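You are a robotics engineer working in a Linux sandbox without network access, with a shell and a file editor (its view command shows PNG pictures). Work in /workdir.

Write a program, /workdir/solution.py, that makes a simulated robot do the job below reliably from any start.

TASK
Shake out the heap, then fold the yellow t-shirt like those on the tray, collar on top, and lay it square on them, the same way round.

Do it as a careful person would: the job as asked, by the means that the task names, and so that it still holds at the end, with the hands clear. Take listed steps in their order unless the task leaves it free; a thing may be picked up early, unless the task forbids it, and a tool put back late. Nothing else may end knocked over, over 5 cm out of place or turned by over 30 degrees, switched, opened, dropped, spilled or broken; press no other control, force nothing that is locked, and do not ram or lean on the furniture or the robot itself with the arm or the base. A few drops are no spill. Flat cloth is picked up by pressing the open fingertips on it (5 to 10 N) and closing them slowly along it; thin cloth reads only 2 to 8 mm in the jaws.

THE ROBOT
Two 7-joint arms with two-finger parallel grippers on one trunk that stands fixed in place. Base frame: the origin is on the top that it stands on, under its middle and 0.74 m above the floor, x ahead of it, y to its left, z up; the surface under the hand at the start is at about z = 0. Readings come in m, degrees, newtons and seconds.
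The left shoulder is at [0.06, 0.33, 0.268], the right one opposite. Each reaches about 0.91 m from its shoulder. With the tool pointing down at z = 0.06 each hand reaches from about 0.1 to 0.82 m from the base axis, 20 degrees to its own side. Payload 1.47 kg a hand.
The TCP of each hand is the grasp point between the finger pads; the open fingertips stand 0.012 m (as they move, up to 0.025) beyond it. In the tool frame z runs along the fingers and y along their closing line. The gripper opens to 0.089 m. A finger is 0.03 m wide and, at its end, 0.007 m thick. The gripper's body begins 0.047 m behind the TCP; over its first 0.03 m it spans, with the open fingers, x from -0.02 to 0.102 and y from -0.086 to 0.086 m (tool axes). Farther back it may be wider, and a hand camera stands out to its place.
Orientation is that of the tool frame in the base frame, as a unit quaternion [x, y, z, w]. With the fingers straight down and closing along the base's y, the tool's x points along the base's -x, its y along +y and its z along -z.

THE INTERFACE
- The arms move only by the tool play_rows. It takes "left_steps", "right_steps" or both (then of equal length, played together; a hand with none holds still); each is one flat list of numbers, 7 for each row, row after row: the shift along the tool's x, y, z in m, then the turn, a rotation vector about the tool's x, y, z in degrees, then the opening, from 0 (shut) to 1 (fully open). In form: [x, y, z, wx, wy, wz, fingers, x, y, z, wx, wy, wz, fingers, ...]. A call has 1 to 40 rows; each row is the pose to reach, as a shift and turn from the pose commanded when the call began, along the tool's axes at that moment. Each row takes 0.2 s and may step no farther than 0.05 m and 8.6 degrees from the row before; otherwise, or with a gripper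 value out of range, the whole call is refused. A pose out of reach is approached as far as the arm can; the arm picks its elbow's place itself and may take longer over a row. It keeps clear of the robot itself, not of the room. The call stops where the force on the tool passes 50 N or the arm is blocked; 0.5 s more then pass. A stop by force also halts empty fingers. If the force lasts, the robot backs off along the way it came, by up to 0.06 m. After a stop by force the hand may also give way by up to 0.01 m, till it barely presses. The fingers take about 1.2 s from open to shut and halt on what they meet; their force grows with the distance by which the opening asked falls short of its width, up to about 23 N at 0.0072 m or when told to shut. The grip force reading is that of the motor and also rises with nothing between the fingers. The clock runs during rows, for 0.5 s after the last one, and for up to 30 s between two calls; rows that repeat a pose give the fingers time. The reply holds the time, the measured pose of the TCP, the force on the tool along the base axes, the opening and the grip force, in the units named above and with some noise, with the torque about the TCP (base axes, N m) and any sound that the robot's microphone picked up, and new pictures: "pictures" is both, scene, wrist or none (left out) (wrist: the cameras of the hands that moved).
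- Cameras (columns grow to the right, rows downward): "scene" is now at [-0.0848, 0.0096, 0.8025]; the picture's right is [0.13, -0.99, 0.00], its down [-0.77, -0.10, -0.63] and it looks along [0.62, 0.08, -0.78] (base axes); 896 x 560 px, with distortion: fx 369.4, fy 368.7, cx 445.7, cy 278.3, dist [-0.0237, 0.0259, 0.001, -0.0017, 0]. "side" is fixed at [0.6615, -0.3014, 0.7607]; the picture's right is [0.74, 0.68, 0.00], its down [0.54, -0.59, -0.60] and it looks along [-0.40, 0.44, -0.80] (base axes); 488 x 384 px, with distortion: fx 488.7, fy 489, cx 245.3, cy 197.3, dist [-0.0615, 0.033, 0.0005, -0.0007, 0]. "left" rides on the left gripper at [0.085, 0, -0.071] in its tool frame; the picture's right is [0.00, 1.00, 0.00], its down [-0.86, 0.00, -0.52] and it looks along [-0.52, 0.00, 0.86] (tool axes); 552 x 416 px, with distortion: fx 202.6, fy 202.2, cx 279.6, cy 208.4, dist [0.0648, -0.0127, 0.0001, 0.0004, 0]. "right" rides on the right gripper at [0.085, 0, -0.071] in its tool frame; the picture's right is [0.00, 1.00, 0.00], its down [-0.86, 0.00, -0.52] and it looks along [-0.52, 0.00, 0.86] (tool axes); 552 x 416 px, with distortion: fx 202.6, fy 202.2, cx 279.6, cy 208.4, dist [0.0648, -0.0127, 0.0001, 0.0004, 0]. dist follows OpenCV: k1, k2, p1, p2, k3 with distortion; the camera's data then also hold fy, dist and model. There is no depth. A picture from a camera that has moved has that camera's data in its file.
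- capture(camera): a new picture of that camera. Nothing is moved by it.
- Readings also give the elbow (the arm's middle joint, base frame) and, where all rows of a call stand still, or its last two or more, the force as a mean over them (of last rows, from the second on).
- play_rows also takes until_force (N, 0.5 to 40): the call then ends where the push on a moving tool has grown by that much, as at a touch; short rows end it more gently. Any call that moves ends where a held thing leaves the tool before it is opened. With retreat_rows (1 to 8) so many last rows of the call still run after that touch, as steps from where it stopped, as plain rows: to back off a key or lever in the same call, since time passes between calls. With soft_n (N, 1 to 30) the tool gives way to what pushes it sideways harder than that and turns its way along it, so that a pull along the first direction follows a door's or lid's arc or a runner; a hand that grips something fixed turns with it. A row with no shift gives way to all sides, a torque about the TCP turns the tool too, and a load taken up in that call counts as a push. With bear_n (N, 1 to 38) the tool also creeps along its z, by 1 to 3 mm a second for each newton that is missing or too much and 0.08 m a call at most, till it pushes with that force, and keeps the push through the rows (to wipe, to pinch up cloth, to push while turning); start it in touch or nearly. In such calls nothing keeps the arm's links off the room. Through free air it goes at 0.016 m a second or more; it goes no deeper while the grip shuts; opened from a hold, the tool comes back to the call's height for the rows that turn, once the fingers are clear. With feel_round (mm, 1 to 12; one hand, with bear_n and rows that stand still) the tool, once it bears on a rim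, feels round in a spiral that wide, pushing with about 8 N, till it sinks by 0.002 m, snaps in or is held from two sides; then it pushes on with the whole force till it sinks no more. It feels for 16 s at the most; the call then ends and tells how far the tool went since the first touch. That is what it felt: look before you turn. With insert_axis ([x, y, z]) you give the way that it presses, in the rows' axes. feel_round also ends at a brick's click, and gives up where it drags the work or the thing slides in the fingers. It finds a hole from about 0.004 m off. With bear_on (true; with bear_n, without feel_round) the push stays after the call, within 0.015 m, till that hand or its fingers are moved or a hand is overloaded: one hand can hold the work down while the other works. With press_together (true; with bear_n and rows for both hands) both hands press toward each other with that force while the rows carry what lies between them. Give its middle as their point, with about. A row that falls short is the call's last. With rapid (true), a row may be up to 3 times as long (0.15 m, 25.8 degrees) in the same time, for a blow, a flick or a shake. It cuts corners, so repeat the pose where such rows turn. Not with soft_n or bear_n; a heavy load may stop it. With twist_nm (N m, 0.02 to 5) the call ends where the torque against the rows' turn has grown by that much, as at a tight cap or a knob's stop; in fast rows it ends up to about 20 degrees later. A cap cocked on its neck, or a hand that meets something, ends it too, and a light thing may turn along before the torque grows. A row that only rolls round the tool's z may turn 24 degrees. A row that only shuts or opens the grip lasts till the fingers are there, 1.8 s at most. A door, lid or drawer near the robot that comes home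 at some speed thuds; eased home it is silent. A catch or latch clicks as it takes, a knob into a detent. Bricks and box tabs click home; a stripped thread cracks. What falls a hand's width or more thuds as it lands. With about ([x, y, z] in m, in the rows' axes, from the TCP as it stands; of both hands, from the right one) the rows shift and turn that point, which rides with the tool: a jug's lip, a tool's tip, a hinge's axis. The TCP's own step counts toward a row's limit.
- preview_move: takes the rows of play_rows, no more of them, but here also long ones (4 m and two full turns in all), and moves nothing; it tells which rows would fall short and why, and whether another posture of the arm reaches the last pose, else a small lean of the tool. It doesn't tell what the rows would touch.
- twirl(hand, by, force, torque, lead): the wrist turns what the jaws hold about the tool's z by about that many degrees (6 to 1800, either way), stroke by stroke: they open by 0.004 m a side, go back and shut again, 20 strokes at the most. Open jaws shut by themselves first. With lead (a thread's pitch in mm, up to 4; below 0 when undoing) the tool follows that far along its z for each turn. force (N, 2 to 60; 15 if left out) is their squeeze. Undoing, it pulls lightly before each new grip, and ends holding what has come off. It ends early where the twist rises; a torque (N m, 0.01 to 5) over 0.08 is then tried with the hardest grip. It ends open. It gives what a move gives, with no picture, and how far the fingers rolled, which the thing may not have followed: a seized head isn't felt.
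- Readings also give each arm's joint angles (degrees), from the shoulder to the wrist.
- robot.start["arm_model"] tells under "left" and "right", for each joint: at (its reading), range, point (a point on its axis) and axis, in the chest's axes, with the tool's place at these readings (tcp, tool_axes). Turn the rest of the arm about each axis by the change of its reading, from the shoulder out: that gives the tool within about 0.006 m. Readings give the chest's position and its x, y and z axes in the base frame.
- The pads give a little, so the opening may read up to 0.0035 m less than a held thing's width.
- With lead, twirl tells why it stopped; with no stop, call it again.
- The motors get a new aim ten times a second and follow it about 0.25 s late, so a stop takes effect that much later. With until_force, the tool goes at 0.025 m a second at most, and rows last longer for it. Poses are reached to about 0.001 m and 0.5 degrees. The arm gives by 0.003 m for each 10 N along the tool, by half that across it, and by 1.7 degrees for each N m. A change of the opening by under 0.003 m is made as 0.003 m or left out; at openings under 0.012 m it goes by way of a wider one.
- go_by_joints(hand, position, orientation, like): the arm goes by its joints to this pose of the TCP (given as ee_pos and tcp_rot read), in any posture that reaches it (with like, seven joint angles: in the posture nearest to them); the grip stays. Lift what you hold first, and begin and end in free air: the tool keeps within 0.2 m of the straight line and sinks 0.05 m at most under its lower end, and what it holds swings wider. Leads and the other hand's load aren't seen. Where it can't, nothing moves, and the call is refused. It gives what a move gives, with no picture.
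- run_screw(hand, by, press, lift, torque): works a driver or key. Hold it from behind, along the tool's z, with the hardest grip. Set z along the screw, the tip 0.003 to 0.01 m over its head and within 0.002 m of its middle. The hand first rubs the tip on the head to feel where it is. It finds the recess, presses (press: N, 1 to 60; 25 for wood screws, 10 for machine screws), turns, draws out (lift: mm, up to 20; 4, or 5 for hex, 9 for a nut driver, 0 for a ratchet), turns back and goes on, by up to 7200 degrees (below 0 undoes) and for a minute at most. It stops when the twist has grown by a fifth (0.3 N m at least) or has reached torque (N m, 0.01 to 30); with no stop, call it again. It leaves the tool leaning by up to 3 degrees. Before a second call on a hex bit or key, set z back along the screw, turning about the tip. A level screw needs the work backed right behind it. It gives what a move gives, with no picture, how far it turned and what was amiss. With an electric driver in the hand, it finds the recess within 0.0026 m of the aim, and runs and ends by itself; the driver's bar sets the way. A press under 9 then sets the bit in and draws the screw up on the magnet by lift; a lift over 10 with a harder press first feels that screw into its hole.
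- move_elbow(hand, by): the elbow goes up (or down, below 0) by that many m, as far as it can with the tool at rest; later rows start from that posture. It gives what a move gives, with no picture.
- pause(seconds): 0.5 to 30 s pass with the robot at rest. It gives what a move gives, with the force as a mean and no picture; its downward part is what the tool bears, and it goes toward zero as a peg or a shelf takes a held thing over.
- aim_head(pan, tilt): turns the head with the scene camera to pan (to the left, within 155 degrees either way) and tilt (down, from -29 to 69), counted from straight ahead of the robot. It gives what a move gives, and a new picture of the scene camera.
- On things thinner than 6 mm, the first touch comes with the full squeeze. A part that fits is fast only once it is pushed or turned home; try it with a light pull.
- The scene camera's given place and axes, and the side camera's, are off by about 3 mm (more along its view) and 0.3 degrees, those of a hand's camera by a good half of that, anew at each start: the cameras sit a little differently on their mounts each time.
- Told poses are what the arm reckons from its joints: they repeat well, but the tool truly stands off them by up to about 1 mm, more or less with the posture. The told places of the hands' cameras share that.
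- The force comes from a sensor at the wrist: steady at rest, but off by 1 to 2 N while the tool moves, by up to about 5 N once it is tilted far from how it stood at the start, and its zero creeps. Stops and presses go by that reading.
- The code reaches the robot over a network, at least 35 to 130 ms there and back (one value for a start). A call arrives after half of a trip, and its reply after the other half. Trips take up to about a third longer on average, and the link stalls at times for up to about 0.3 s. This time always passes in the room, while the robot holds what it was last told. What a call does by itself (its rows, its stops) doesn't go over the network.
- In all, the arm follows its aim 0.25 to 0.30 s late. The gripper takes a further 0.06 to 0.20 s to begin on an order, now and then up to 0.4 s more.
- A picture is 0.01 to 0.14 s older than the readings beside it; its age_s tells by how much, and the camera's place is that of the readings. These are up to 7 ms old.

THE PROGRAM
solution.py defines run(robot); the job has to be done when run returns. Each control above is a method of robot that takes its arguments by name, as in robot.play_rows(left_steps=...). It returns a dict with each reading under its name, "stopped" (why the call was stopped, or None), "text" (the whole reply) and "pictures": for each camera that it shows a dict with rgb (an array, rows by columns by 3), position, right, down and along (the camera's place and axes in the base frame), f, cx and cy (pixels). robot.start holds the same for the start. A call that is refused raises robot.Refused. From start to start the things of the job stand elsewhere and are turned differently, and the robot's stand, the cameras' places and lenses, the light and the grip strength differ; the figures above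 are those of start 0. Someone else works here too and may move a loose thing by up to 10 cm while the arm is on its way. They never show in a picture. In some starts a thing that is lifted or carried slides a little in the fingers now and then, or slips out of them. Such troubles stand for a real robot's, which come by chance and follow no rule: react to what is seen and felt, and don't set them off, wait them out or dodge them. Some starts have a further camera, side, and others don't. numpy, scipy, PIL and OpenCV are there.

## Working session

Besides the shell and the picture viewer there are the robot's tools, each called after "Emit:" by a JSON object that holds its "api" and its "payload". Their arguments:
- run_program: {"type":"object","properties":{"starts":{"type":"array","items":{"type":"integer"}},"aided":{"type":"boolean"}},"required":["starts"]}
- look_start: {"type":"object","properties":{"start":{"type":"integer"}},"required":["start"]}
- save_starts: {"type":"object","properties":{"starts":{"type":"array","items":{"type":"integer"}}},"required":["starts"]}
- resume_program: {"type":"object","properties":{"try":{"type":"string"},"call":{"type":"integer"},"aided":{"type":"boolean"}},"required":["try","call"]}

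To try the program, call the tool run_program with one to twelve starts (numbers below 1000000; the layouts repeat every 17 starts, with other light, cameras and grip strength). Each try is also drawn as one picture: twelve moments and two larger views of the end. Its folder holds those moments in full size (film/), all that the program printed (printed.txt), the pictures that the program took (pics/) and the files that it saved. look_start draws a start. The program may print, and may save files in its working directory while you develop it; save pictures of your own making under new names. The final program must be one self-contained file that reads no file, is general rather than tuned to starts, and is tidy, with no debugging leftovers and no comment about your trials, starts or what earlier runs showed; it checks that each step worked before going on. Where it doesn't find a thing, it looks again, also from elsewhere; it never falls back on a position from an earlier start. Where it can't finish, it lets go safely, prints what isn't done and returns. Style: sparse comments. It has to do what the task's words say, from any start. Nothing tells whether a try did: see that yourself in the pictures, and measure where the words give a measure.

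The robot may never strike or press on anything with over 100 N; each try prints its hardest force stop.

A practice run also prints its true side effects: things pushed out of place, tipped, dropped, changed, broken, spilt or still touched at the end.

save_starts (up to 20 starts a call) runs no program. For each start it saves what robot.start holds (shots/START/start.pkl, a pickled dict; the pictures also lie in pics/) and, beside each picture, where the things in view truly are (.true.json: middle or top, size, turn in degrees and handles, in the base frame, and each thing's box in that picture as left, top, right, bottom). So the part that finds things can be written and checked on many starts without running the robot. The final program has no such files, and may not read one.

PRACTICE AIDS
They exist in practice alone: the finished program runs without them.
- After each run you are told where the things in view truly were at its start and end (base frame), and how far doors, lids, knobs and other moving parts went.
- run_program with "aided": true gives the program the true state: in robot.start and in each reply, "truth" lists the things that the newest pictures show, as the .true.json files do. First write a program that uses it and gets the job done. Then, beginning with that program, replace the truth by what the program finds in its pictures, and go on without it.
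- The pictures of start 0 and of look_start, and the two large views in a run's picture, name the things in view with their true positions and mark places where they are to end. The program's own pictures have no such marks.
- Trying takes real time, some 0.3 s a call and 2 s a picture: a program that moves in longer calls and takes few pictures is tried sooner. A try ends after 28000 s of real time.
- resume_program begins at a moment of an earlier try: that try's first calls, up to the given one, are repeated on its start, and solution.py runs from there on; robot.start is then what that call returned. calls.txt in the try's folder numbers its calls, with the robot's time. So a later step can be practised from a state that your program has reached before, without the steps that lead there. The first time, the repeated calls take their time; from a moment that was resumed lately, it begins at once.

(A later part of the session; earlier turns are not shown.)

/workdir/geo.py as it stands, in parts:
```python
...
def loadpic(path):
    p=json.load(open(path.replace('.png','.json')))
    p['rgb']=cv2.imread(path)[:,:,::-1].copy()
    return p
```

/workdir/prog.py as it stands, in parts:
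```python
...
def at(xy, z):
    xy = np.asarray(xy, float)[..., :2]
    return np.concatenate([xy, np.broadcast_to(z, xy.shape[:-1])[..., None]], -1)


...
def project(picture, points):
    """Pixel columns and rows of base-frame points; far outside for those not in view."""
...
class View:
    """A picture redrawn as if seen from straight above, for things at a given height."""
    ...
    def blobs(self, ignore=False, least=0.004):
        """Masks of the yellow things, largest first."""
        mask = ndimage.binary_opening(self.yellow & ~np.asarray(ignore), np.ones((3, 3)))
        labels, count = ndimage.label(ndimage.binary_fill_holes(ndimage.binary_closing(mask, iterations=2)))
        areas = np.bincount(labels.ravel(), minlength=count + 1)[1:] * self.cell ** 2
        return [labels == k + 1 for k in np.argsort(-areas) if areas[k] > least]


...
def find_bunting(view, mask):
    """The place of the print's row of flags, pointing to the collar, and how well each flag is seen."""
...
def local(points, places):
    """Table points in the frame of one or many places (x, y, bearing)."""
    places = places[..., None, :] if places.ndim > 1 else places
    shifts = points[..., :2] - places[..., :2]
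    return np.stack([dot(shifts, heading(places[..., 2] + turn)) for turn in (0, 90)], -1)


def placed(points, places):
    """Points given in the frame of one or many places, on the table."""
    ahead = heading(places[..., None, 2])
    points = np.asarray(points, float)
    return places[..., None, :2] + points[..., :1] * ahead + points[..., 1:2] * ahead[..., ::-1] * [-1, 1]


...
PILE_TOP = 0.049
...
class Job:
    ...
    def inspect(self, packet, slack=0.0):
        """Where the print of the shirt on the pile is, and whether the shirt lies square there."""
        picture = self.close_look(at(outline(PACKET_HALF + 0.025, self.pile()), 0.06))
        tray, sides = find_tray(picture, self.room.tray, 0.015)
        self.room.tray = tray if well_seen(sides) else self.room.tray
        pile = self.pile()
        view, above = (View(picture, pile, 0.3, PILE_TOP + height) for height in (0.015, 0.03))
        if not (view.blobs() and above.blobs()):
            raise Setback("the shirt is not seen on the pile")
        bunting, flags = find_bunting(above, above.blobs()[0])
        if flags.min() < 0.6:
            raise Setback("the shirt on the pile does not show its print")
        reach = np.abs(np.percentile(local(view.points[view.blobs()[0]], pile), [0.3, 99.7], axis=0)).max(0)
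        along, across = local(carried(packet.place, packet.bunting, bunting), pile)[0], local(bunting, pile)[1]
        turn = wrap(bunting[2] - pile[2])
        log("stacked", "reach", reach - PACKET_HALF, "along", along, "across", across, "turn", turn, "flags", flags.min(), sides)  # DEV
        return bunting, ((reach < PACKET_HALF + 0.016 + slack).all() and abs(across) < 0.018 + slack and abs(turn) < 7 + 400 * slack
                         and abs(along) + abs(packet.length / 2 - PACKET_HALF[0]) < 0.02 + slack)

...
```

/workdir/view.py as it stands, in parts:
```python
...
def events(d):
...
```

View /workdir/pics/t.png

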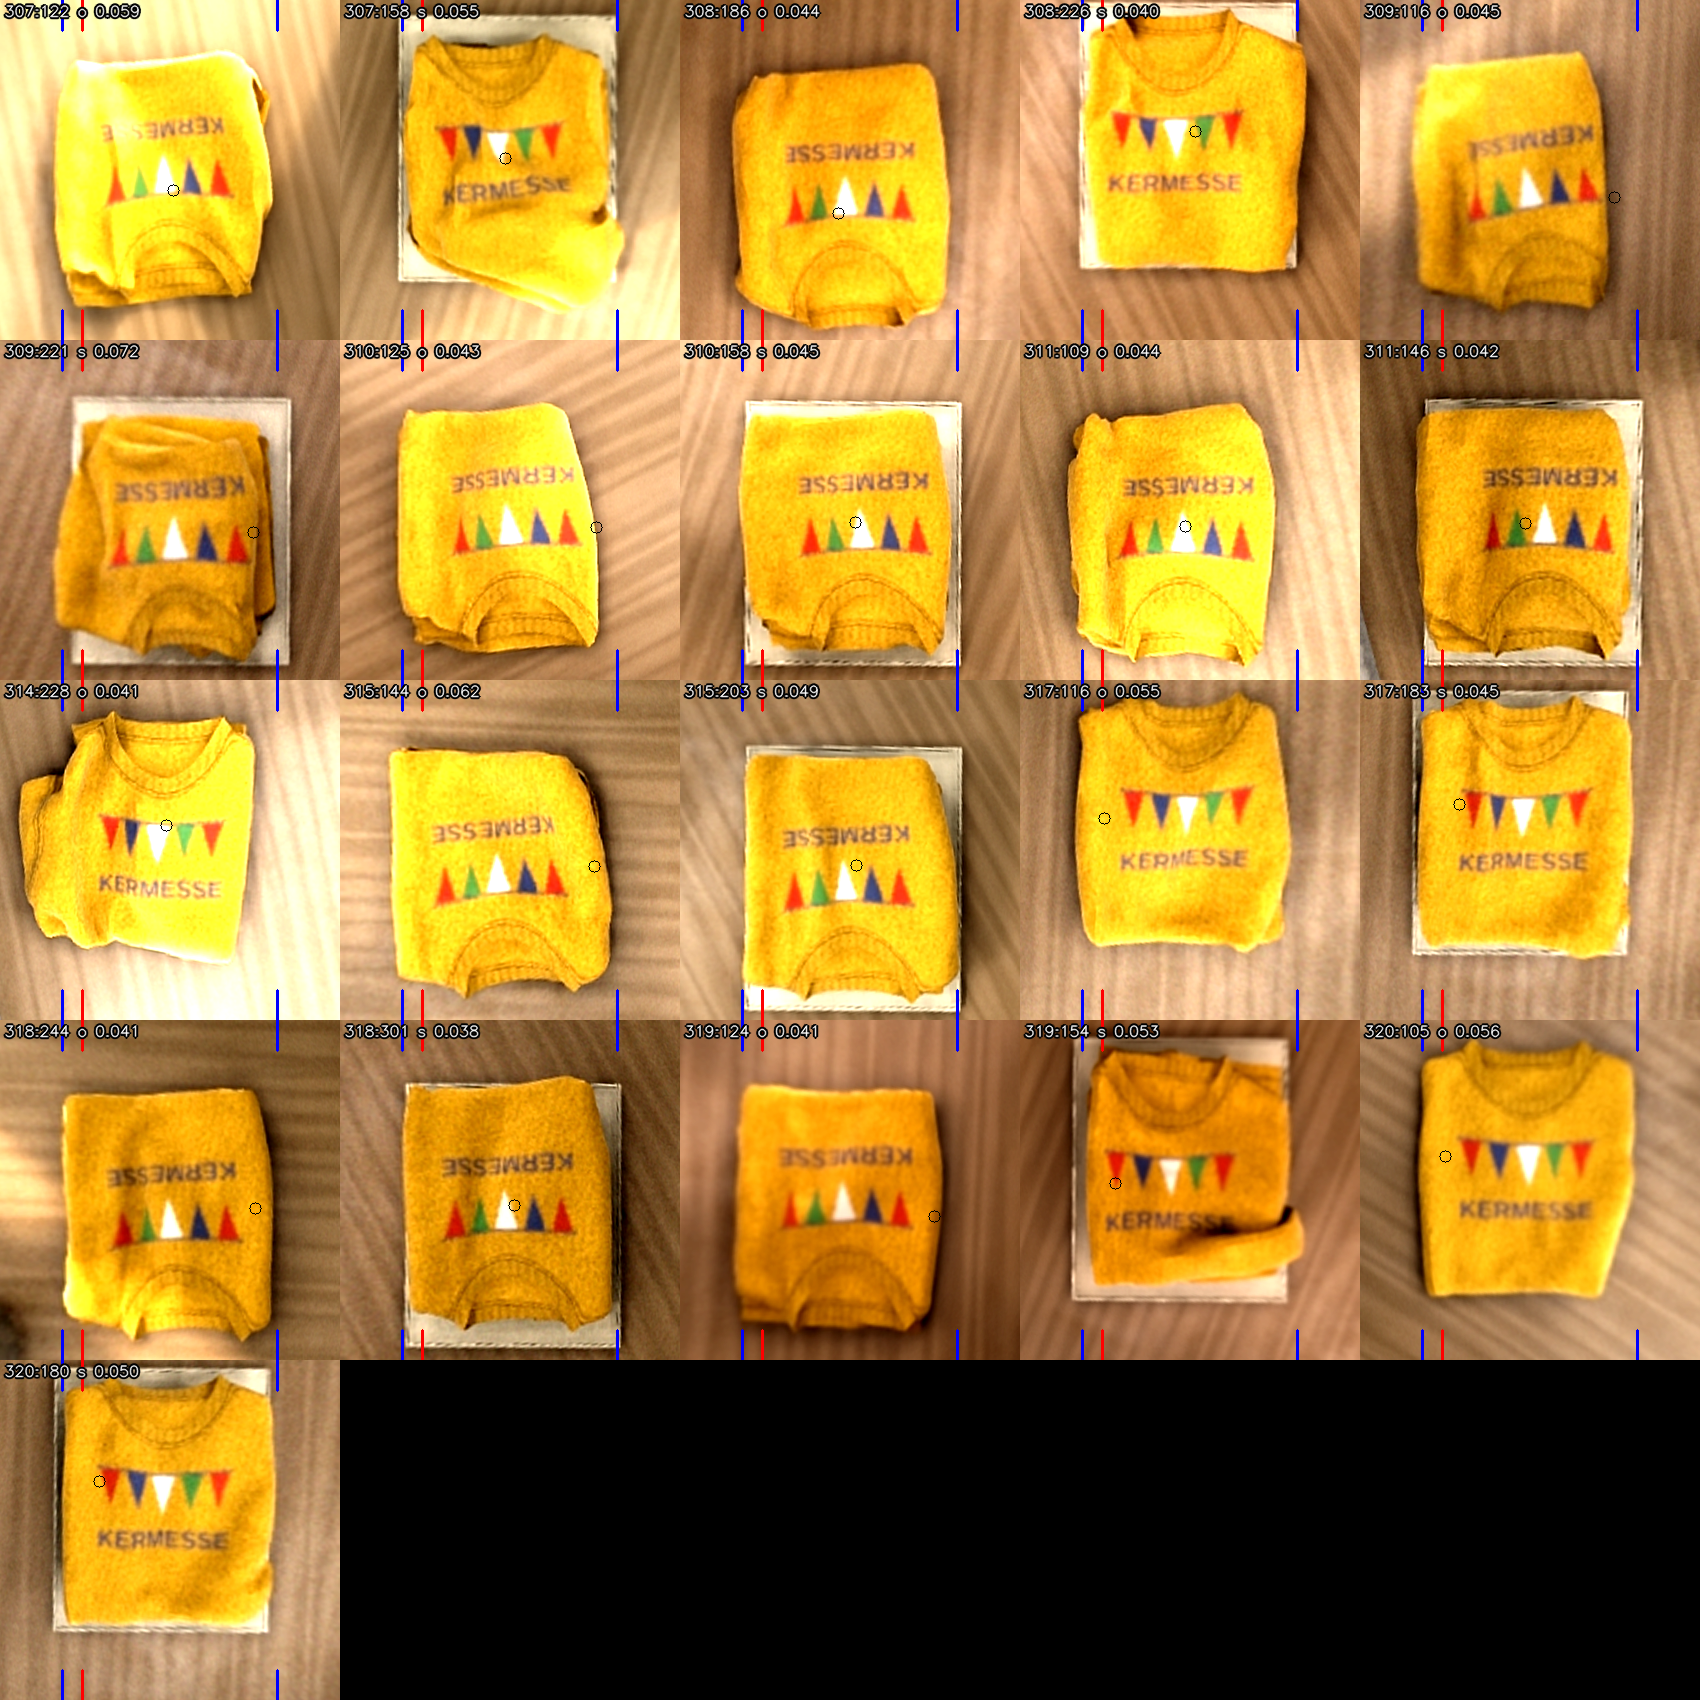

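```bash
cd /workdir && grep -v "picture\|travel [0-9]" runs/035_start309/log.txt | awk '/^carry/{c++} c==7' | head -20 | cut -c1-170; cat > crease.py <<'EOF'
import sys,re,glob,cv2,numpy as np,pickle
from geo import loadpic
from prog import *
from view import events
out=[]
for d in sorted(sum([glob.glob(f'runs/{r}_*') for r in sys.argv[1:]],[])):
    for e in events(d):
        if len(e['l'])>1 and (e['l'][1].startswith('stacked') or 'pile does not' in e['l'][1]) and 'scene' not in e['f']:
            tr=eval(e['l'][0].split(' ',4)[4]); P=[t for t in tr if t[0]=='folded']; y=[t for t in tr if t[0]=='yellow']
            if not P or not y: continue
            t=max(P,key=lambda t:t[5][2]); p=loadpic(e['f']); p={x:np.array(v) if isinstance(v,list) else v for x,v in p.items()}
            out.append((d[6:].replace('_start',':')+':'+e['n'],p,np.r_[t[5][:2],t[6]+90],y[0]))
pickle.dump(out,open('/tmp/stacked.pkl','wb')); print(len(out))
EOF
python3 crease.py 025 026 027 030 035
```

```text
carry ('right', 'left') from [[0.284, -0.069], [0.166, 0.031]] to [0.476, -0.271, 241.569] travel -0.055 cost 1.722 22.241
    l 496.3 [0.166, 0.033, 0.079] [-41, 0, 0] F [-0.2, 0.1, -0.3] w 0.0368 [25, -25, 48, 156, 26, 44, 10] 
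    r 496.3 [0.284, -0.069, 0.08] [-41, -18, 16] F [-0.2, 0.0, 0.4] w 0.0376 [20, -7, 15, 148, 34, 50, 52] 
    r 497.4 [0.284, -0.069, 0.081] [-41, -18, 16] F [-0.1, 0.0, 0.7] w 0.0376 [31, -7, 4, 148, 32, 50, 53] 
    l 499.1 [0.166, 0.033, 0.079] [-41, 0, 0] F [-0.2, 0.1, -0.4] w 0.0368 [69, -18, 1, 158, 0, 40, 30] 
  new cloth 0.0
    l 500.3 [0.166, 0.031, 0.011] [-40, 0, 0] F [-0.4, 1.2, 2.4] w 0.0371 [68, -4, 2, 160, 1, 24, 30] 
    r 500.3 [0.281, -0.065, 0.01] [-41, -9, 8] F [0.2, 0.3, 1.7] w 0.0376 [35, 2, 11, 153, 25, 29, 63] 
    l 507.9 [0.167, 0.03, 0.01] [-40, 0, 0] F [0.1, 1.6, 7.3] w 0.0029 [68, -3, 2, 160, 0, 24, 30] 
    r 507.9 [0.282, -0.063, 0.009] [-41, -9, 8] F [0.8, -0.1, 8.1] w 0.0088 [35, 2, 11, 153, 27, 27, 62] 
    l 513.4 [0.436, -0.183, 0.435] [-28, 13, -20] F [0.6, 0.3, -0.1] w 0.0024 [56, 15, -4, 69, 3, 72, 24] 
    r 513.4 [0.571, -0.257, 0.436] [-28, 5, 10] F [-0.3, 0.3, 0.0] w 0.0083 [12, 7, -10, 72, 11, 95, 32] 
    l 519.8 [0.406, -0.235, 0.065] [-28, 0, 0] F [0.9, 0.2, 0.3] w 0.0024 [62, 47, -6, 72, 5, 62, 27] 
    r 519.8 [0.545, -0.308, 0.063] [-28, -12, 20] F [-0.8, 1.0, 1.3] w 0.0088 [3, 25, -10, 108, 25, 65, 7] 
    l 522.0 [0.405, -0.235, 0.064] [-28, 0, 0] F [-0.1, 0.4, 0.3] w 0.0312 [62, 47, -6, 72, 5, 62, 27] 
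    r 522.0 [0.545, -0.308, 0.063] [-28, -12, 20] F [0.0, 0.3, 0.7] w 0.0307 [3, 25, -10, 108, 25, 65, 7] 
    l 523.1 [0.409, -0.235, 0.134] [-28, 0, 0] F [-0.1, 0.6, 0.3] w 0.0312 [64, 44, -8, 66, 6, 71, 27] 
    r 523.1 [0.543, -0.307, 0.135] [-28, -13, 20] F [0.2, 0.2, 0.6] w 0.0307 [3, 19, -11, 104, 23, 74, 11] 
    l 528.3 [0.249, 0.241, 0.28] [-25, 0, 0] F [-0.2, 0.4, -0.1] w 0.0312 [49, -58, -14, 146, -12, 91, 16] 
    r 528.3 [0.267, -0.367, 0.281] [-10, 0, 0] F [0.1, -0.2, 0.7] w 0.0307 [8, -56, -11, 145, -8, 90, 12] 
54
```

```bash
cd /workdir && cat > t_crease.py <<'EOF'
import pickle,cv2,numpy as np,re,glob
from prog import *
from view import events
D=pickle.load(open('/tmp/stacked.pkl','rb'))
W={}
for d in sorted(sum([glob.glob(f'runs/{r}_*') for r in ('025','026','027','030','035')],[])):
    ev=events(d); w=None; sides=[]
    for i,e in enumerate(ev):
        txt=''.join(e['l'])
        if 'new cloth' in txt or re.search(r'^carry.*travel -0.055',txt,re.M):
            ws=re.findall(r'^    ([lr]) \S+ \[\S+ \S+ (\S+)\].* w (\S+)',txt,re.M); ws=[(h,float(z),float(x)) for h,z,x in ws if float(x)<0.02]
            if len(ws)>=4: w=[round(x*1000) for h,z,x in ws[:4]]
        if len(e['l'])>1 and e['l'][1].startswith('stacked'): W[d[6:].replace('_start',':')+':'+e['n']]=w; w=None
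def crease(p,pile):
    view=View(p,pile,0.2,PILE_TOP+0.02)
    bunting,_=find_bunting(view,view.blobs()[0])
    light=cv2.GaussianBlur(np.nan_to_num(view.tints[...,2]),(0,0),1.5)
    lines=cv2.morphologyEx(light,cv2.MORPH_BLACKHAT,cv2.getStructuringElement(cv2.MORPH_ELLIPSE,(11,11)))
    slope=np.hypot(*np.gradient(light))/view.cell*0.01
    q=local(view.points,pile); b=local(view.points,bunting)
    zone=(q[...,0]>-0.1)&(np.abs(q[...,1])<0.075)&(b[...,0]<-0.078)
    return np.percentile(lines[zone],97),np.percentile(slope[zone],97),view.points[zone]
T=[]
for n,p,pl,y in D:
    if W.get(n) is None: continue
    S=220; c=0.0014; g=(S/2-np.moveaxis(np.indices((S,S)),0,-1))*c
    o=cv2.remap(p['rgb'],project(p,at(placed(g.reshape(-1,2),pl).reshape(S,S,2),0.069)),None,cv2.INTER_CUBIC)[...,::-1].copy()
    a,b,z=crease(p,pl); cv2.polylines(o,[cv2.convexHull((S/2-local(z,pl)[:,::-1]/c).astype(np.int32))],1,(255,0,0),1)
    for k,t in enumerate((n+' %.0f'%(y[4]*1000-49),'%.2f %.2f'%(a,b),str(W[n]))):
        pos=(3,12+14*k) if k<2 else (3,S-4); cv2.putText(o,t,pos,0,0.45,(0,0,0),3,cv2.LINE_AA); cv2.putText(o,t,pos,0,0.45,(255,255,255),1,cv2.LINE_AA)
    T.append((a,o))
T=[o for a,o in sorted(T,key=lambda t:-t[0])]
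C=8; T+=[T[0]*0]*(-len(T)%C); cv2.imwrite('pics/t.png',np.vstack([np.hstack(T[i:i+C]) for i in range(0,len(T),C)]))
EOF
python3 t_crease.py
```

```text
(no output)
```

View /workdir/pics/t.png

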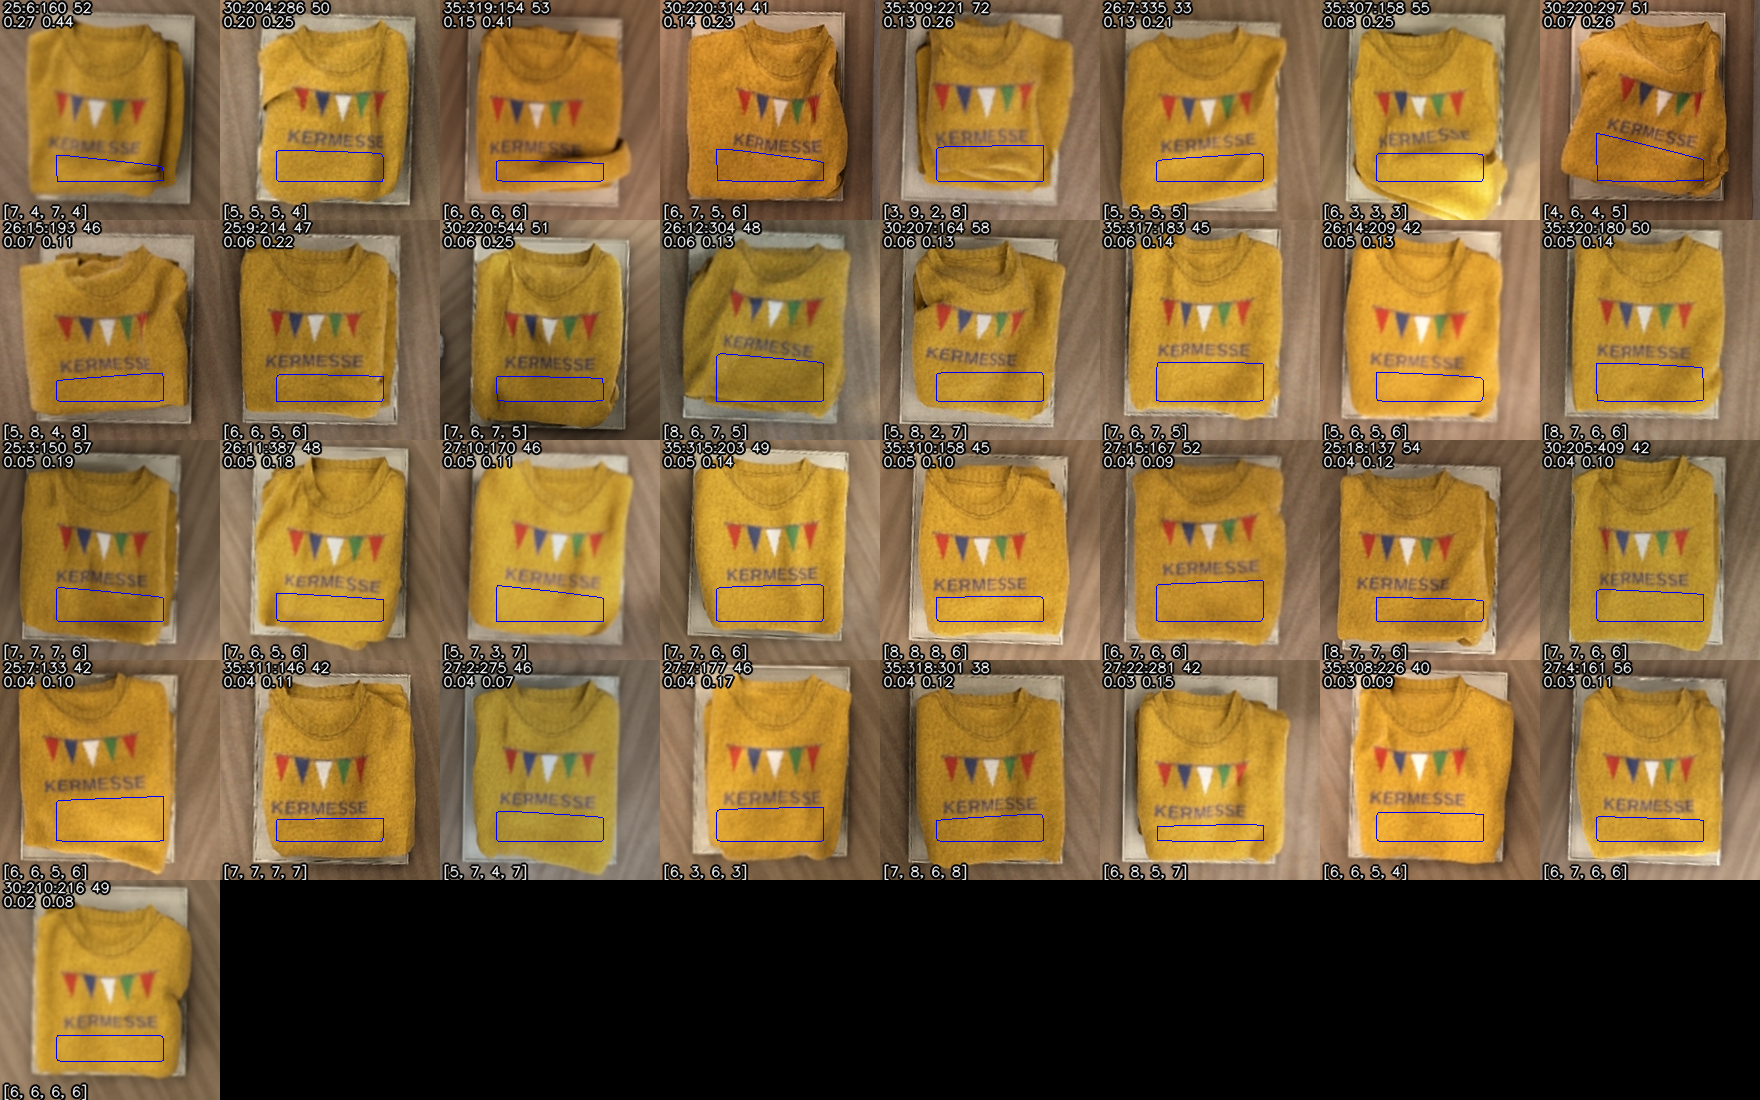

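```bash
cd /workdir && grep -v "picture\|^left_\|^right_\|^$" runs/035_start319/log.txt | sed -n 1,32p | cut -c1-250; python3 - <<'EOF'
import glob,re
from view import events
for d in sorted(glob.glob('runs/030_*')+glob.glob('runs/035_*')):
    w=None
    for e in events(d):
        txt=''.join(e['l'])
        m=re.search(r'^oblong .* size (\S+) (\S+) bulge (\S+) off (\S+) skew (\S+)',txt,re.M)
        if m and w and float(m[2])<0.29: print(d[9:],w,[round(float(x),3) for x in m.groups()])
        if m: w=None
        if 'new cloth' in txt:
            ws=re.findall(r'^    ([lr]) \S+ \[\S+ \S+ (\S+)\].* w (\S+)',txt,re.M); ws=[round(float(x)*1000) for h,z,x in ws if float(x)<0.02]
            w=ws[:4]
EOF
```

```text
wall 0.251 45.25 0.534
    l 1.6 [0.261, 0.214, 0.279] [-180, 0, 0] F [0.1, 0.1, 0.3] w 0.0888 [66, -56, -22, 143, -18, 90, -127] 
    l 4.9 [0.25, 0.241, 0.28] [-25, 0, 0] F [0.1, 0.2, -0.1] w 0.0888 [24, -55, 1, 146, 0, 89, -1] 
    r 7.0 [0.291, -0.349, 0.28] [-180, 0, 0] F [0.1, -0.1, 0.1] w 0.0888 [34, -57, -24, 143, -19, 91, -160] 
    r 10.9 [0.267, -0.366, 0.28] [-10, 0, 0] F [0.1, 0.0, 0.2] w 0.0888 [-10, -55, 0, 146, 0, 89, 0] 
edges [0.169, -45.5, 0.984] [0.193, -135.25, 0.276]
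spots [[0.38, -0.53], [0.383, -0.531], [0.464, -0.048], [0.378, -0.529], [0.467, -0.045]]
  travel 0.0
    r 20.1 [0.383, -0.531, 0.33] [-40, 0, 0] F [0.3, 0.0, 0.1] w 0.0888 [-21, -19, -9, 115, -3, 84, 10] 
tray [0.385, -0.518, 45.943] [0.9179999828338623, 0.7870000004768372, 0.5059999823570251, 0.9570000171661377] bunting [0.381, -0.518, 48.043] [1.1430000066757202, 1.121999979019165, 1.1549999713897705, 1.0770000219345093, 1.1410000324249268]
pile [-0.004, -0.004, 0.105]
  travel 0.0
    r 23.4 [0.267, -0.366, 0.279] [-10, 0, 0] F [0.2, -0.1, 0.1] w 0.0888 [-10, -55, 0, 146, 0, 89, 1] 
cloth [0.494, -0.048] area 0.201 bunting [0.486, -0.05, 352.21] [0.02500000037252903, 0.2930000126361847, 0.24199999868869781, 0.0, 0.9760000109672546]
haul right -1 [0.385, -0.518, 45.943] [0.508, -0.639, 45.25] 0.655 0.185
  travel 0.1
    r 30.4 [0.256, -0.653, 0.111] [-44, 12, 13] F [0.2, -0.1, -0.2] w 0.0141 [-21, -6, -47, 138, 15, 55, -33] 
    r 32.0 [0.256, -0.653, 0.111] [-44, 12, 13] F [0.3, -0.1, -0.3] w 0.0141 [-65, -4, -3, 138, 20, 56, -36] 
rim [0.383, -0.521, 46.193] [-0.003, -0.001] [0.03999999910593033, 0.9829999804496765, 0.057999998331069946, 0.9769999980926514]
    r 33.6 [0.281, -0.627, 0.022] [-44, 12, 13] F [0.0, 0.2, -0.5] w 0.0141 [-61, 6, -1, 144, 28, 39, -40] 
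    r 34.9 [0.282, -0.627, 0.008] [-44, 13, 13] F [0.2, -0.2, -0.2] w 0.0141 [-61, 9, 0, 143, 30, 37, -43] 
    r 36.1 [0.283, -0.626, 0.008] [-44, 13, 13] F [1.8, 2.4, 1.8] w 0.0048 [-61, 9, 0, 143, 30, 37, -43] 
    r 39.6 [0.341, -0.566, 0.012] [-73, 17, 5] F [-0.7, 2.1, 4.1] w 0.0000 [-50, 2, 7, 155, 47, 21, -13] stopped in row 15 (right hand): the force on the tool passed its limit at 50 N (the readin
short right [-0.064, 0.177, 0.006, -388.711, 4.09, -7.634] t: 39.6
    r 40.9 [0.341, -0.566, 0.013] [-73, 17, 5] F [-0.9, 0.9, 4.2] w 0.0151 [-50, 2, 7, 154, 47, 21, -13] 
    r 42.7 [0.302, -0.578, 0.117] [-74, 17, 5] F [0.3, 0.4, -0.1] w 0.0147 [-57, -21, 2, 156, 26, 42, 0] 
rim [0.477, -0.525, 16.758] [0.001, -0.006] [0.08900000154972076, 0.9589999914169312, 0.09600000083446503, 0.9750000238418579]
haul right -1 [0.477, -0.525, 16.758] [0.508, -0.639, 45.25] 0.156 0.121
  travel 0.3
    r 46.2 [0.299, -0.579, 0.112] [-73, 17, 5] F [0.2, 0.3, 0.3] w 0.0147 [-56, -20, 0, 156, 27, 42, -2] 
rim [0.476, -0.524, 17.008] [-0.0, 0.001] [0.04899999871850014, 0.9639999866485596, 0.07400000095367432, 0.9760000109672546]
    r 47.9 [0.335, -0.568, 0.022] [-73, 17, 5] F [0.0, 0.5, 0.3] w 0.0147 [-47, -1, 2, 155, 45, 23, -13] 
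start204 [6, 8, 6, 8] [0.243, 0.189, 0.008, -0.009, 1.038]
start204 [8, 7, 7, 7] [0.24, 0.203, 0.011, 0.001, -1.142]
start205 [7, 7, 6, 7] [0.254, 0.199, 0.007, 0.003, -1.518]
start207 [8, 7, 7, 7] [0.25, 0.208, 0.012, -0.011, -2.269]
start210 [7, 6, 6, 6] [0.24, 0.223, 0.004, -0.004, -1.793]
start212 [6, 7, 6, 6] [0.243, 0.227, 0.01, -0.001, 0.15]
start212 [7, 7, 6, 6] [0.239, 0.238, 0.018, -0.005, 5.066]
start220 [6, 6, 6, 6] [0.245, 0.215, 0.016, 0.008, 1.047]
start220 [8, 6, 8, 6] [0.241, 0.229, 0.018, -0.005, 7.075]
start307 [7, 7, 7, 6] [0.235, 0.212, 0.014, -0.005, 4.6]
start308 [8, 5, 7, 5] [0.257, 0.208, 0.007, -0.006, 0.544]
start309 [8, 9, 7, 8] [0.25, 0.192, 0.017, -0.017, -3.794]
start310 [7, 7, 7, 7] [0.242, 0.193, 0.021, -0.019, -13.124]
start311 [7, 8, 7, 7] [0.25, 0.198, 0.009, -0.014, 1.561]
start314 [7, 6, 6, 6] [0.232, 0.222, 0.036, 0.023, -0.678]
start315 [8, 7, 7, 7] [0.24, 0.211, 0.021, 0.001, -6.795]
start317 [6, 7, 6, 7] [0.244, 0.206, 0.006, 0.006, -4.062]
start318 [7, 8, 7, 7] [0.244, 0.204, 0.005, -0.004, -1.299]
start319 [7, 8, 7, 7] [0.24, 0.203, 0.005, -0.007, -2.175]
start320 [8, 7, 7, 7] [0.247, 0.211, 0.023, 0.002, 1.921]
```

```bash
cd /workdir && ls && wc -l src/*.py && cat ed.py && cat build.py
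```

```text
__pycache__
all.py
arch.py
big.py
build.py
crease.py
e1.py
e2.py
e3.py
ed.py
exp.py
fl.py
gaps.py
geo.py
hauls.py
kin.py
land.py
last.py
late.py
lib.py
m1.txt
m2.txt
mont.py
off.py
pick.py
pics
prog.py
queue.json
results.txt
room.py
runs
shots
show.py
solution.py
src
src_021
src_023
src_025
src_026
src_027
src_030
src_035
start0
summ.py
t1.py
t2.py
t3.py
t4.py
t5.py
t_arm.py
t_bad.py
t_col.py
t_crease.py
t_ctl.py
t_decide.py
t_fit.py
t_ims.py
t_mock.py
t_waist.py
t_wall.py
tail.py
tail_flat.py
tail_pinch.py
top.py
view.py
widths.py
   73 src/a_base.py
  139 src/b_see.py
   69 src/c_arm.py
  145 src/d_room.py
  180 src/e_plan.py
  224 src/f_arms.py
  208 src/g_carry.py
  205 src/h_shirt.py
  600 src/i_job.py
 1843 total
def sub(f,a,b,cnt=1):
    s=open(f).read(); assert a in s,(f,a); open(f,'w').write(s.replace(a,b,cnt))
def cut(f,a,b,new):
    s=open(f).read(); i=s.index(a); j=s.index(b,i) if b else len(s); open(f,'w').write(s[:i]+new+s[j:])
A,B,C,D,E,F,G,H,J=['src/'+n+'.py' for n in 'a_base b_see c_arm d_room e_plan f_arms g_carry h_shirt i_job'.split()]
import glob,sys,re
def build(final=False,tail=None,skip=()):
    s=''.join(open(f).read() for f in sorted(glob.glob('/workdir/src/*.py')) if not any(k in f for k in skip))
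    if final:
        s=''.join(l for l in s.splitlines(True) if '# DEV' not in l); s=re.sub(r'\n{4,}','\n\n\n',s)
    if tail: s+='\n\n'+open(tail).read()
    return s
if __name__=='__main__':
    a=sys.argv[1:]
    open('/workdir/prog.py','w').write(build())
    if a: open('/workdir/solution.py','w').write(build(a[0]=='final',a[1] if len(a)>1 else None))
```

```bash
cd /workdir && cat src/a_base.py src/b_see.py
```

```text
"""Shake out a t-shirt, fold it like those on the tray and lay it on them."""
import collections
import contextlib
import itertools

import cv2
import numpy as np
from scipy import ndimage, optimize
from scipy.spatial.transform import Rotation

HANDS = ("left", "right")
OTHER = {"left": "right", "right": "left"}
SIDE = {"left": 1, "right": -1}
UP = np.array([0.0, 0.0, 1.0])
INFEASIBLE = 200


class Setback(Exception):
    """A step did not work out; the shirt has to be looked at anew."""


class Missed(Setback):
    """The shirt was not taken up, so it still has the shape that it had."""


class Hopeless(Exception):
    """The job cannot be finished."""


def log(*a): open("log.txt", "a").write(" ".join(str(np.round(x, 3).tolist() if isinstance(x, (np.ndarray, float)) else x) for x in a) + "\n")  # DEV


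def norm(v):
    return np.linalg.norm(v, axis=-1)


def dot(a, b):
    return (a * b).sum(-1)


def unit(v):
    return v / np.maximum(norm(v), 1e-9)[..., None]


def heading(degrees):
    return np.stack([np.cos(np.radians(degrees)), np.sin(np.radians(degrees))], -1)


def bearing(v):
    return np.degrees(np.arctan2(v[..., 1], v[..., 0]))


def wrap(degrees):
    return (degrees + 180) % 360 - 180


def at(xy, z):
    xy = np.asarray(xy, float)[..., :2]
    return np.concatenate([xy, np.broadcast_to(z, xy.shape[:-1])[..., None]], -1)


def turned(points, degrees):
    c, s = heading(degrees)
    return np.asarray(points) @ np.array([[c, s], [-s, c]])


def short_of(value, limit):
    return np.maximum(limit - value, 0)


def segment_distance(points, a, b):
    t = np.clip(dot(points - a, b - a) / dot(b - a, b - a), 0, 1)
    return norm(points - a - t[..., None] * (b - a))


# ---------------------------------------------------------------- pictures

def project(picture, points):
    """Pixel columns and rows of base-frame points; far outside for those not in view."""
    rays = points - picture["position"]
    depth = rays @ picture["along"]
    x, y = (rays @ picture[axis] / np.maximum(depth, 1e-3) for axis in ("right", "down"))
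    k1, k2, p1, p2, k3 = picture.get("dist", [0] * 5)
    r2 = x * x + y * y
    radial = np.polyval([k3, k2, k1, 1], np.minimum(r2, 3.5))
    pixels = np.stack([(x * radial + 2 * p1 * x * y + p2 * (r2 + 2 * x * x)) * picture["f"] + picture["cx"],
                       (y * radial + p1 * (r2 + 2 * y * y) + 2 * p2 * x * y) * picture.get("fy", picture["f"])
                       + picture["cy"]], -1)
    return np.where(((depth > 0.01) & (r2 < 3.5))[..., None], pixels, -1e4).astype(np.float32)


def sample(image, pixels):
    """Values of an image at an array of pixels, not a number outside it."""
    return cv2.remap(image, pixels.astype(np.float32), None, cv2.INTER_LINEAR, borderValue=[np.nan] * 3)


def colours(picture):
    """Logarithms of red over green, of blue over green, and of the brightness."""
    red, green, blue = cv2.split(np.log(cv2.GaussianBlur(picture["rgb"].astype(np.float32), (0, 0), 0.7) + 4))
    return cv2.merge([red - green, blue - green, green])


def find_table_edge(picture, facings, depths):
    """How clear the straight edge is at which the wood ends, its bearing and its distance."""
    tints = colours(picture)
    warmth = cv2.GaussianBlur(tints[..., 0] - tints[..., 1], (0, 0), 1.0)
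    depths, sideways = np.arange(*depths, 0.004), np.arange(-1.1, 1.1, 0.01)

    def edge(facing):
        points = depths[:, None, None] * heading(facing) + sideways[:, None] * heading(facing - 90)
        s = sample(warmth, project(picture, at(points, 0)))
        step = np.minimum(s[:-6] - s[6:], 2 * np.minimum(s[2:-4] - s[4:-2], 0.15))
        clarity = np.nan_to_num(np.clip(step, -0.1, 0.3)).sum(1) * 0.01
        return clarity.max(), facing, depths[3 + clarity.argmax()]

    rough = max(map(edge, facings))[1]
    return max(map(edge, rough + np.arange(-1.5, 1.6, 0.25)))


class View:
    """A picture redrawn as if seen from straight above, for things at a given height."""

    def __init__(self, picture, centre, half, height, cell=0.002):
        self.picture, self.height, self.cell = picture, height, cell
        self.origin = np.asarray(centre[:2], float) - half
        count = int(2 * half / cell)
        self.points = self.origin + cell * np.stack(np.meshgrid(np.arange(count), np.arange(count)), -1)
        tints = colours(picture)
        redness, blueness = tints[..., 0], tints[..., 1]
        wood = blueness[(redness > 0.14) & (blueness > -0.6) & (blueness < -0.1)]
        limit = (np.median(wood) if wood.size > 500 else -0.29) - 0.33
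        self.tints = sample(tints, project(picture, at(self.points, height)))
        redness, blueness, brightness = cv2.split(self.tints)
        self.yellow = (blueness < limit) & (redness > -0.05) & (redness < 0.85) & (brightness > 3)
        self.wood = (np.abs(blueness - limit - 0.33) < 0.15) & (redness > 0.12)

    def pixels(self, points):
        return (points - self.origin) / self.cell

    def values(self, image, points):
        return sample(image.astype(np.float32), self.pixels(points).reshape(-1, points.shape[-2], 2)).reshape(
            points.shape[:-1] + image.shape[2:])

    def covered(self, corners):
        """What a convex body with these corners hides."""
        eye = np.asarray(self.picture["position"])
        shadow = eye + (corners - eye) * (eye[2] - self.height) / (eye[2] - corners[:, 2:])
        mask = np.zeros(self.yellow.shape, np.uint8)
        return cv2.fillConvexPoly(mask, cv2.convexHull(self.pixels(shadow[:, :2]).round().astype(np.int32)), 1) > 0

    def blobs(self, ignore=False, least=0.004):
        """Masks of the yellow things, largest first."""
        mask = ndimage.binary_opening(self.yellow & ~np.asarray(ignore), np.ones((3, 3)))
        labels, count = ndimage.label(ndimage.binary_fill_holes(ndimage.binary_closing(mask, iterations=2)))
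        areas = np.bincount(labels.ravel(), minlength=count + 1)[1:] * self.cell ** 2
        return [labels == k + 1 for k in np.argsort(-areas) if areas[k] > least]


FLAGS = np.array([[0.002, 0.056], [-0.001, 0.028], [-0.003, 0], [-0.001, -0.028], [0.002, -0.056]])
FLAG_TINTS = np.array([[0.6, 0.6, -0.6], [-0.3, 1.0, -0.6], [-0.22, 0.95, 0.2], [-0.45, 0.45, -0.25], [0.6, 0.6, -0.6]])


def find_bunting(view, mask):
    """The place of the print's row of flags, pointing to the collar, and how well each flag is seen."""
    tints = np.nan_to_num(view.tints - np.nanmedian(view.tints[mask], axis=0))
    tints[..., 2] -= cv2.medianBlur(np.clip(tints[..., 2] * 60 + 128, 0, 255).astype(np.uint8), 21) / 60 - 128 / 60
    inside = ndimage.binary_erosion(mask, iterations=2)
    likeness = []
    for tint in FLAG_TINTS:
        amount = tints @ tint / (tint @ tint)
        stray = norm(tints - amount[..., None] * tint) / norm(tint)
        likeness.append(cv2.GaussianBlur((np.clip(amount - 1.5 * stray, 0, 0.6) * inside).astype(np.float32), (0, 0), 1.5))

    def score(places):
        flags = placed(FLAGS, places)
        return np.hstack([np.sqrt(np.nan_to_num(view.values(image, flags[:, k:k + 1])) / 0.45)
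                          for k, image in enumerate(likeness)])

    seeds = [(view.points[point], k) for k, image in enumerate(likeness[:4]) for point in strongest(image)]
    places = np.array([np.r_[point - turned(FLAGS[k], angle), angle] for point, k in seeds for angle in range(0, 360, 5)])
    best = places[score(places).mean(1).argmax()]
    places = best + np.array(list(itertools.product(*[np.linspace(-0.005, 0.005, 11)] * 2, range(-5, 6))))
    scores = score(places).mean(1)
    best = places[scores > scores.max() - 0.01].mean(0)
    return best, score(best[None])[0]


def strongest(image, count=3):
    peaks = np.argwhere(image == ndimage.maximum_filter(image, 7))
    return [tuple(peak) for peak in peaks[np.argsort(-image[tuple(peaks.T)])[:count]]]


def find_tray(picture, guess, reach=0.03):
    """The place of the tray's rim near a guess, and how clearly it stands out from the wood."""
    view = View(picture, guess, 0.25, 0.011, 0.001)
    paleness = cv2.GaussianBlur(np.clip(view.tints[..., 2], 3.3, None) - 2 * view.tints[..., 0], (0, 0), 0.8)
    paleness[view.yellow] = np.nan
    run, ones = np.linspace(-0.92, 0.92, 24), np.ones(24)
    edges = np.array([np.c_[ones, run], np.c_[-ones, run], np.c_[run, ones], np.c_[run, -ones]]).reshape(-1, 2)
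    inner, outer = (edges * (TRAY_HALF + margin) for margin in (-0.0025, 0.0025))
    best = np.asarray(guess, float)
    for shift, turn in ((reach, 260 * reach), (0.004, 1.5)):
        places = best + np.array(list(itertools.product(*[np.linspace(-shift, shift, 17)] * 2, np.linspace(-turn, turn, 13))))
        steps = view.values(paleness, placed(inner, places)) - view.values(paleness, placed(outer, places))
        scores = np.nan_to_num(np.tanh(steps / 0.45)).reshape(len(places), 4, -1).mean(-1)
        k = (scores.sum(1) - 4 * norm(places[:, :2] - best[:2])).argmax()
        best, sides = places[k], scores[k]
    return best, sides


def well_seen(sides):
    return min(sides[:2].max(), sides[2:].max()) > 0.4
```

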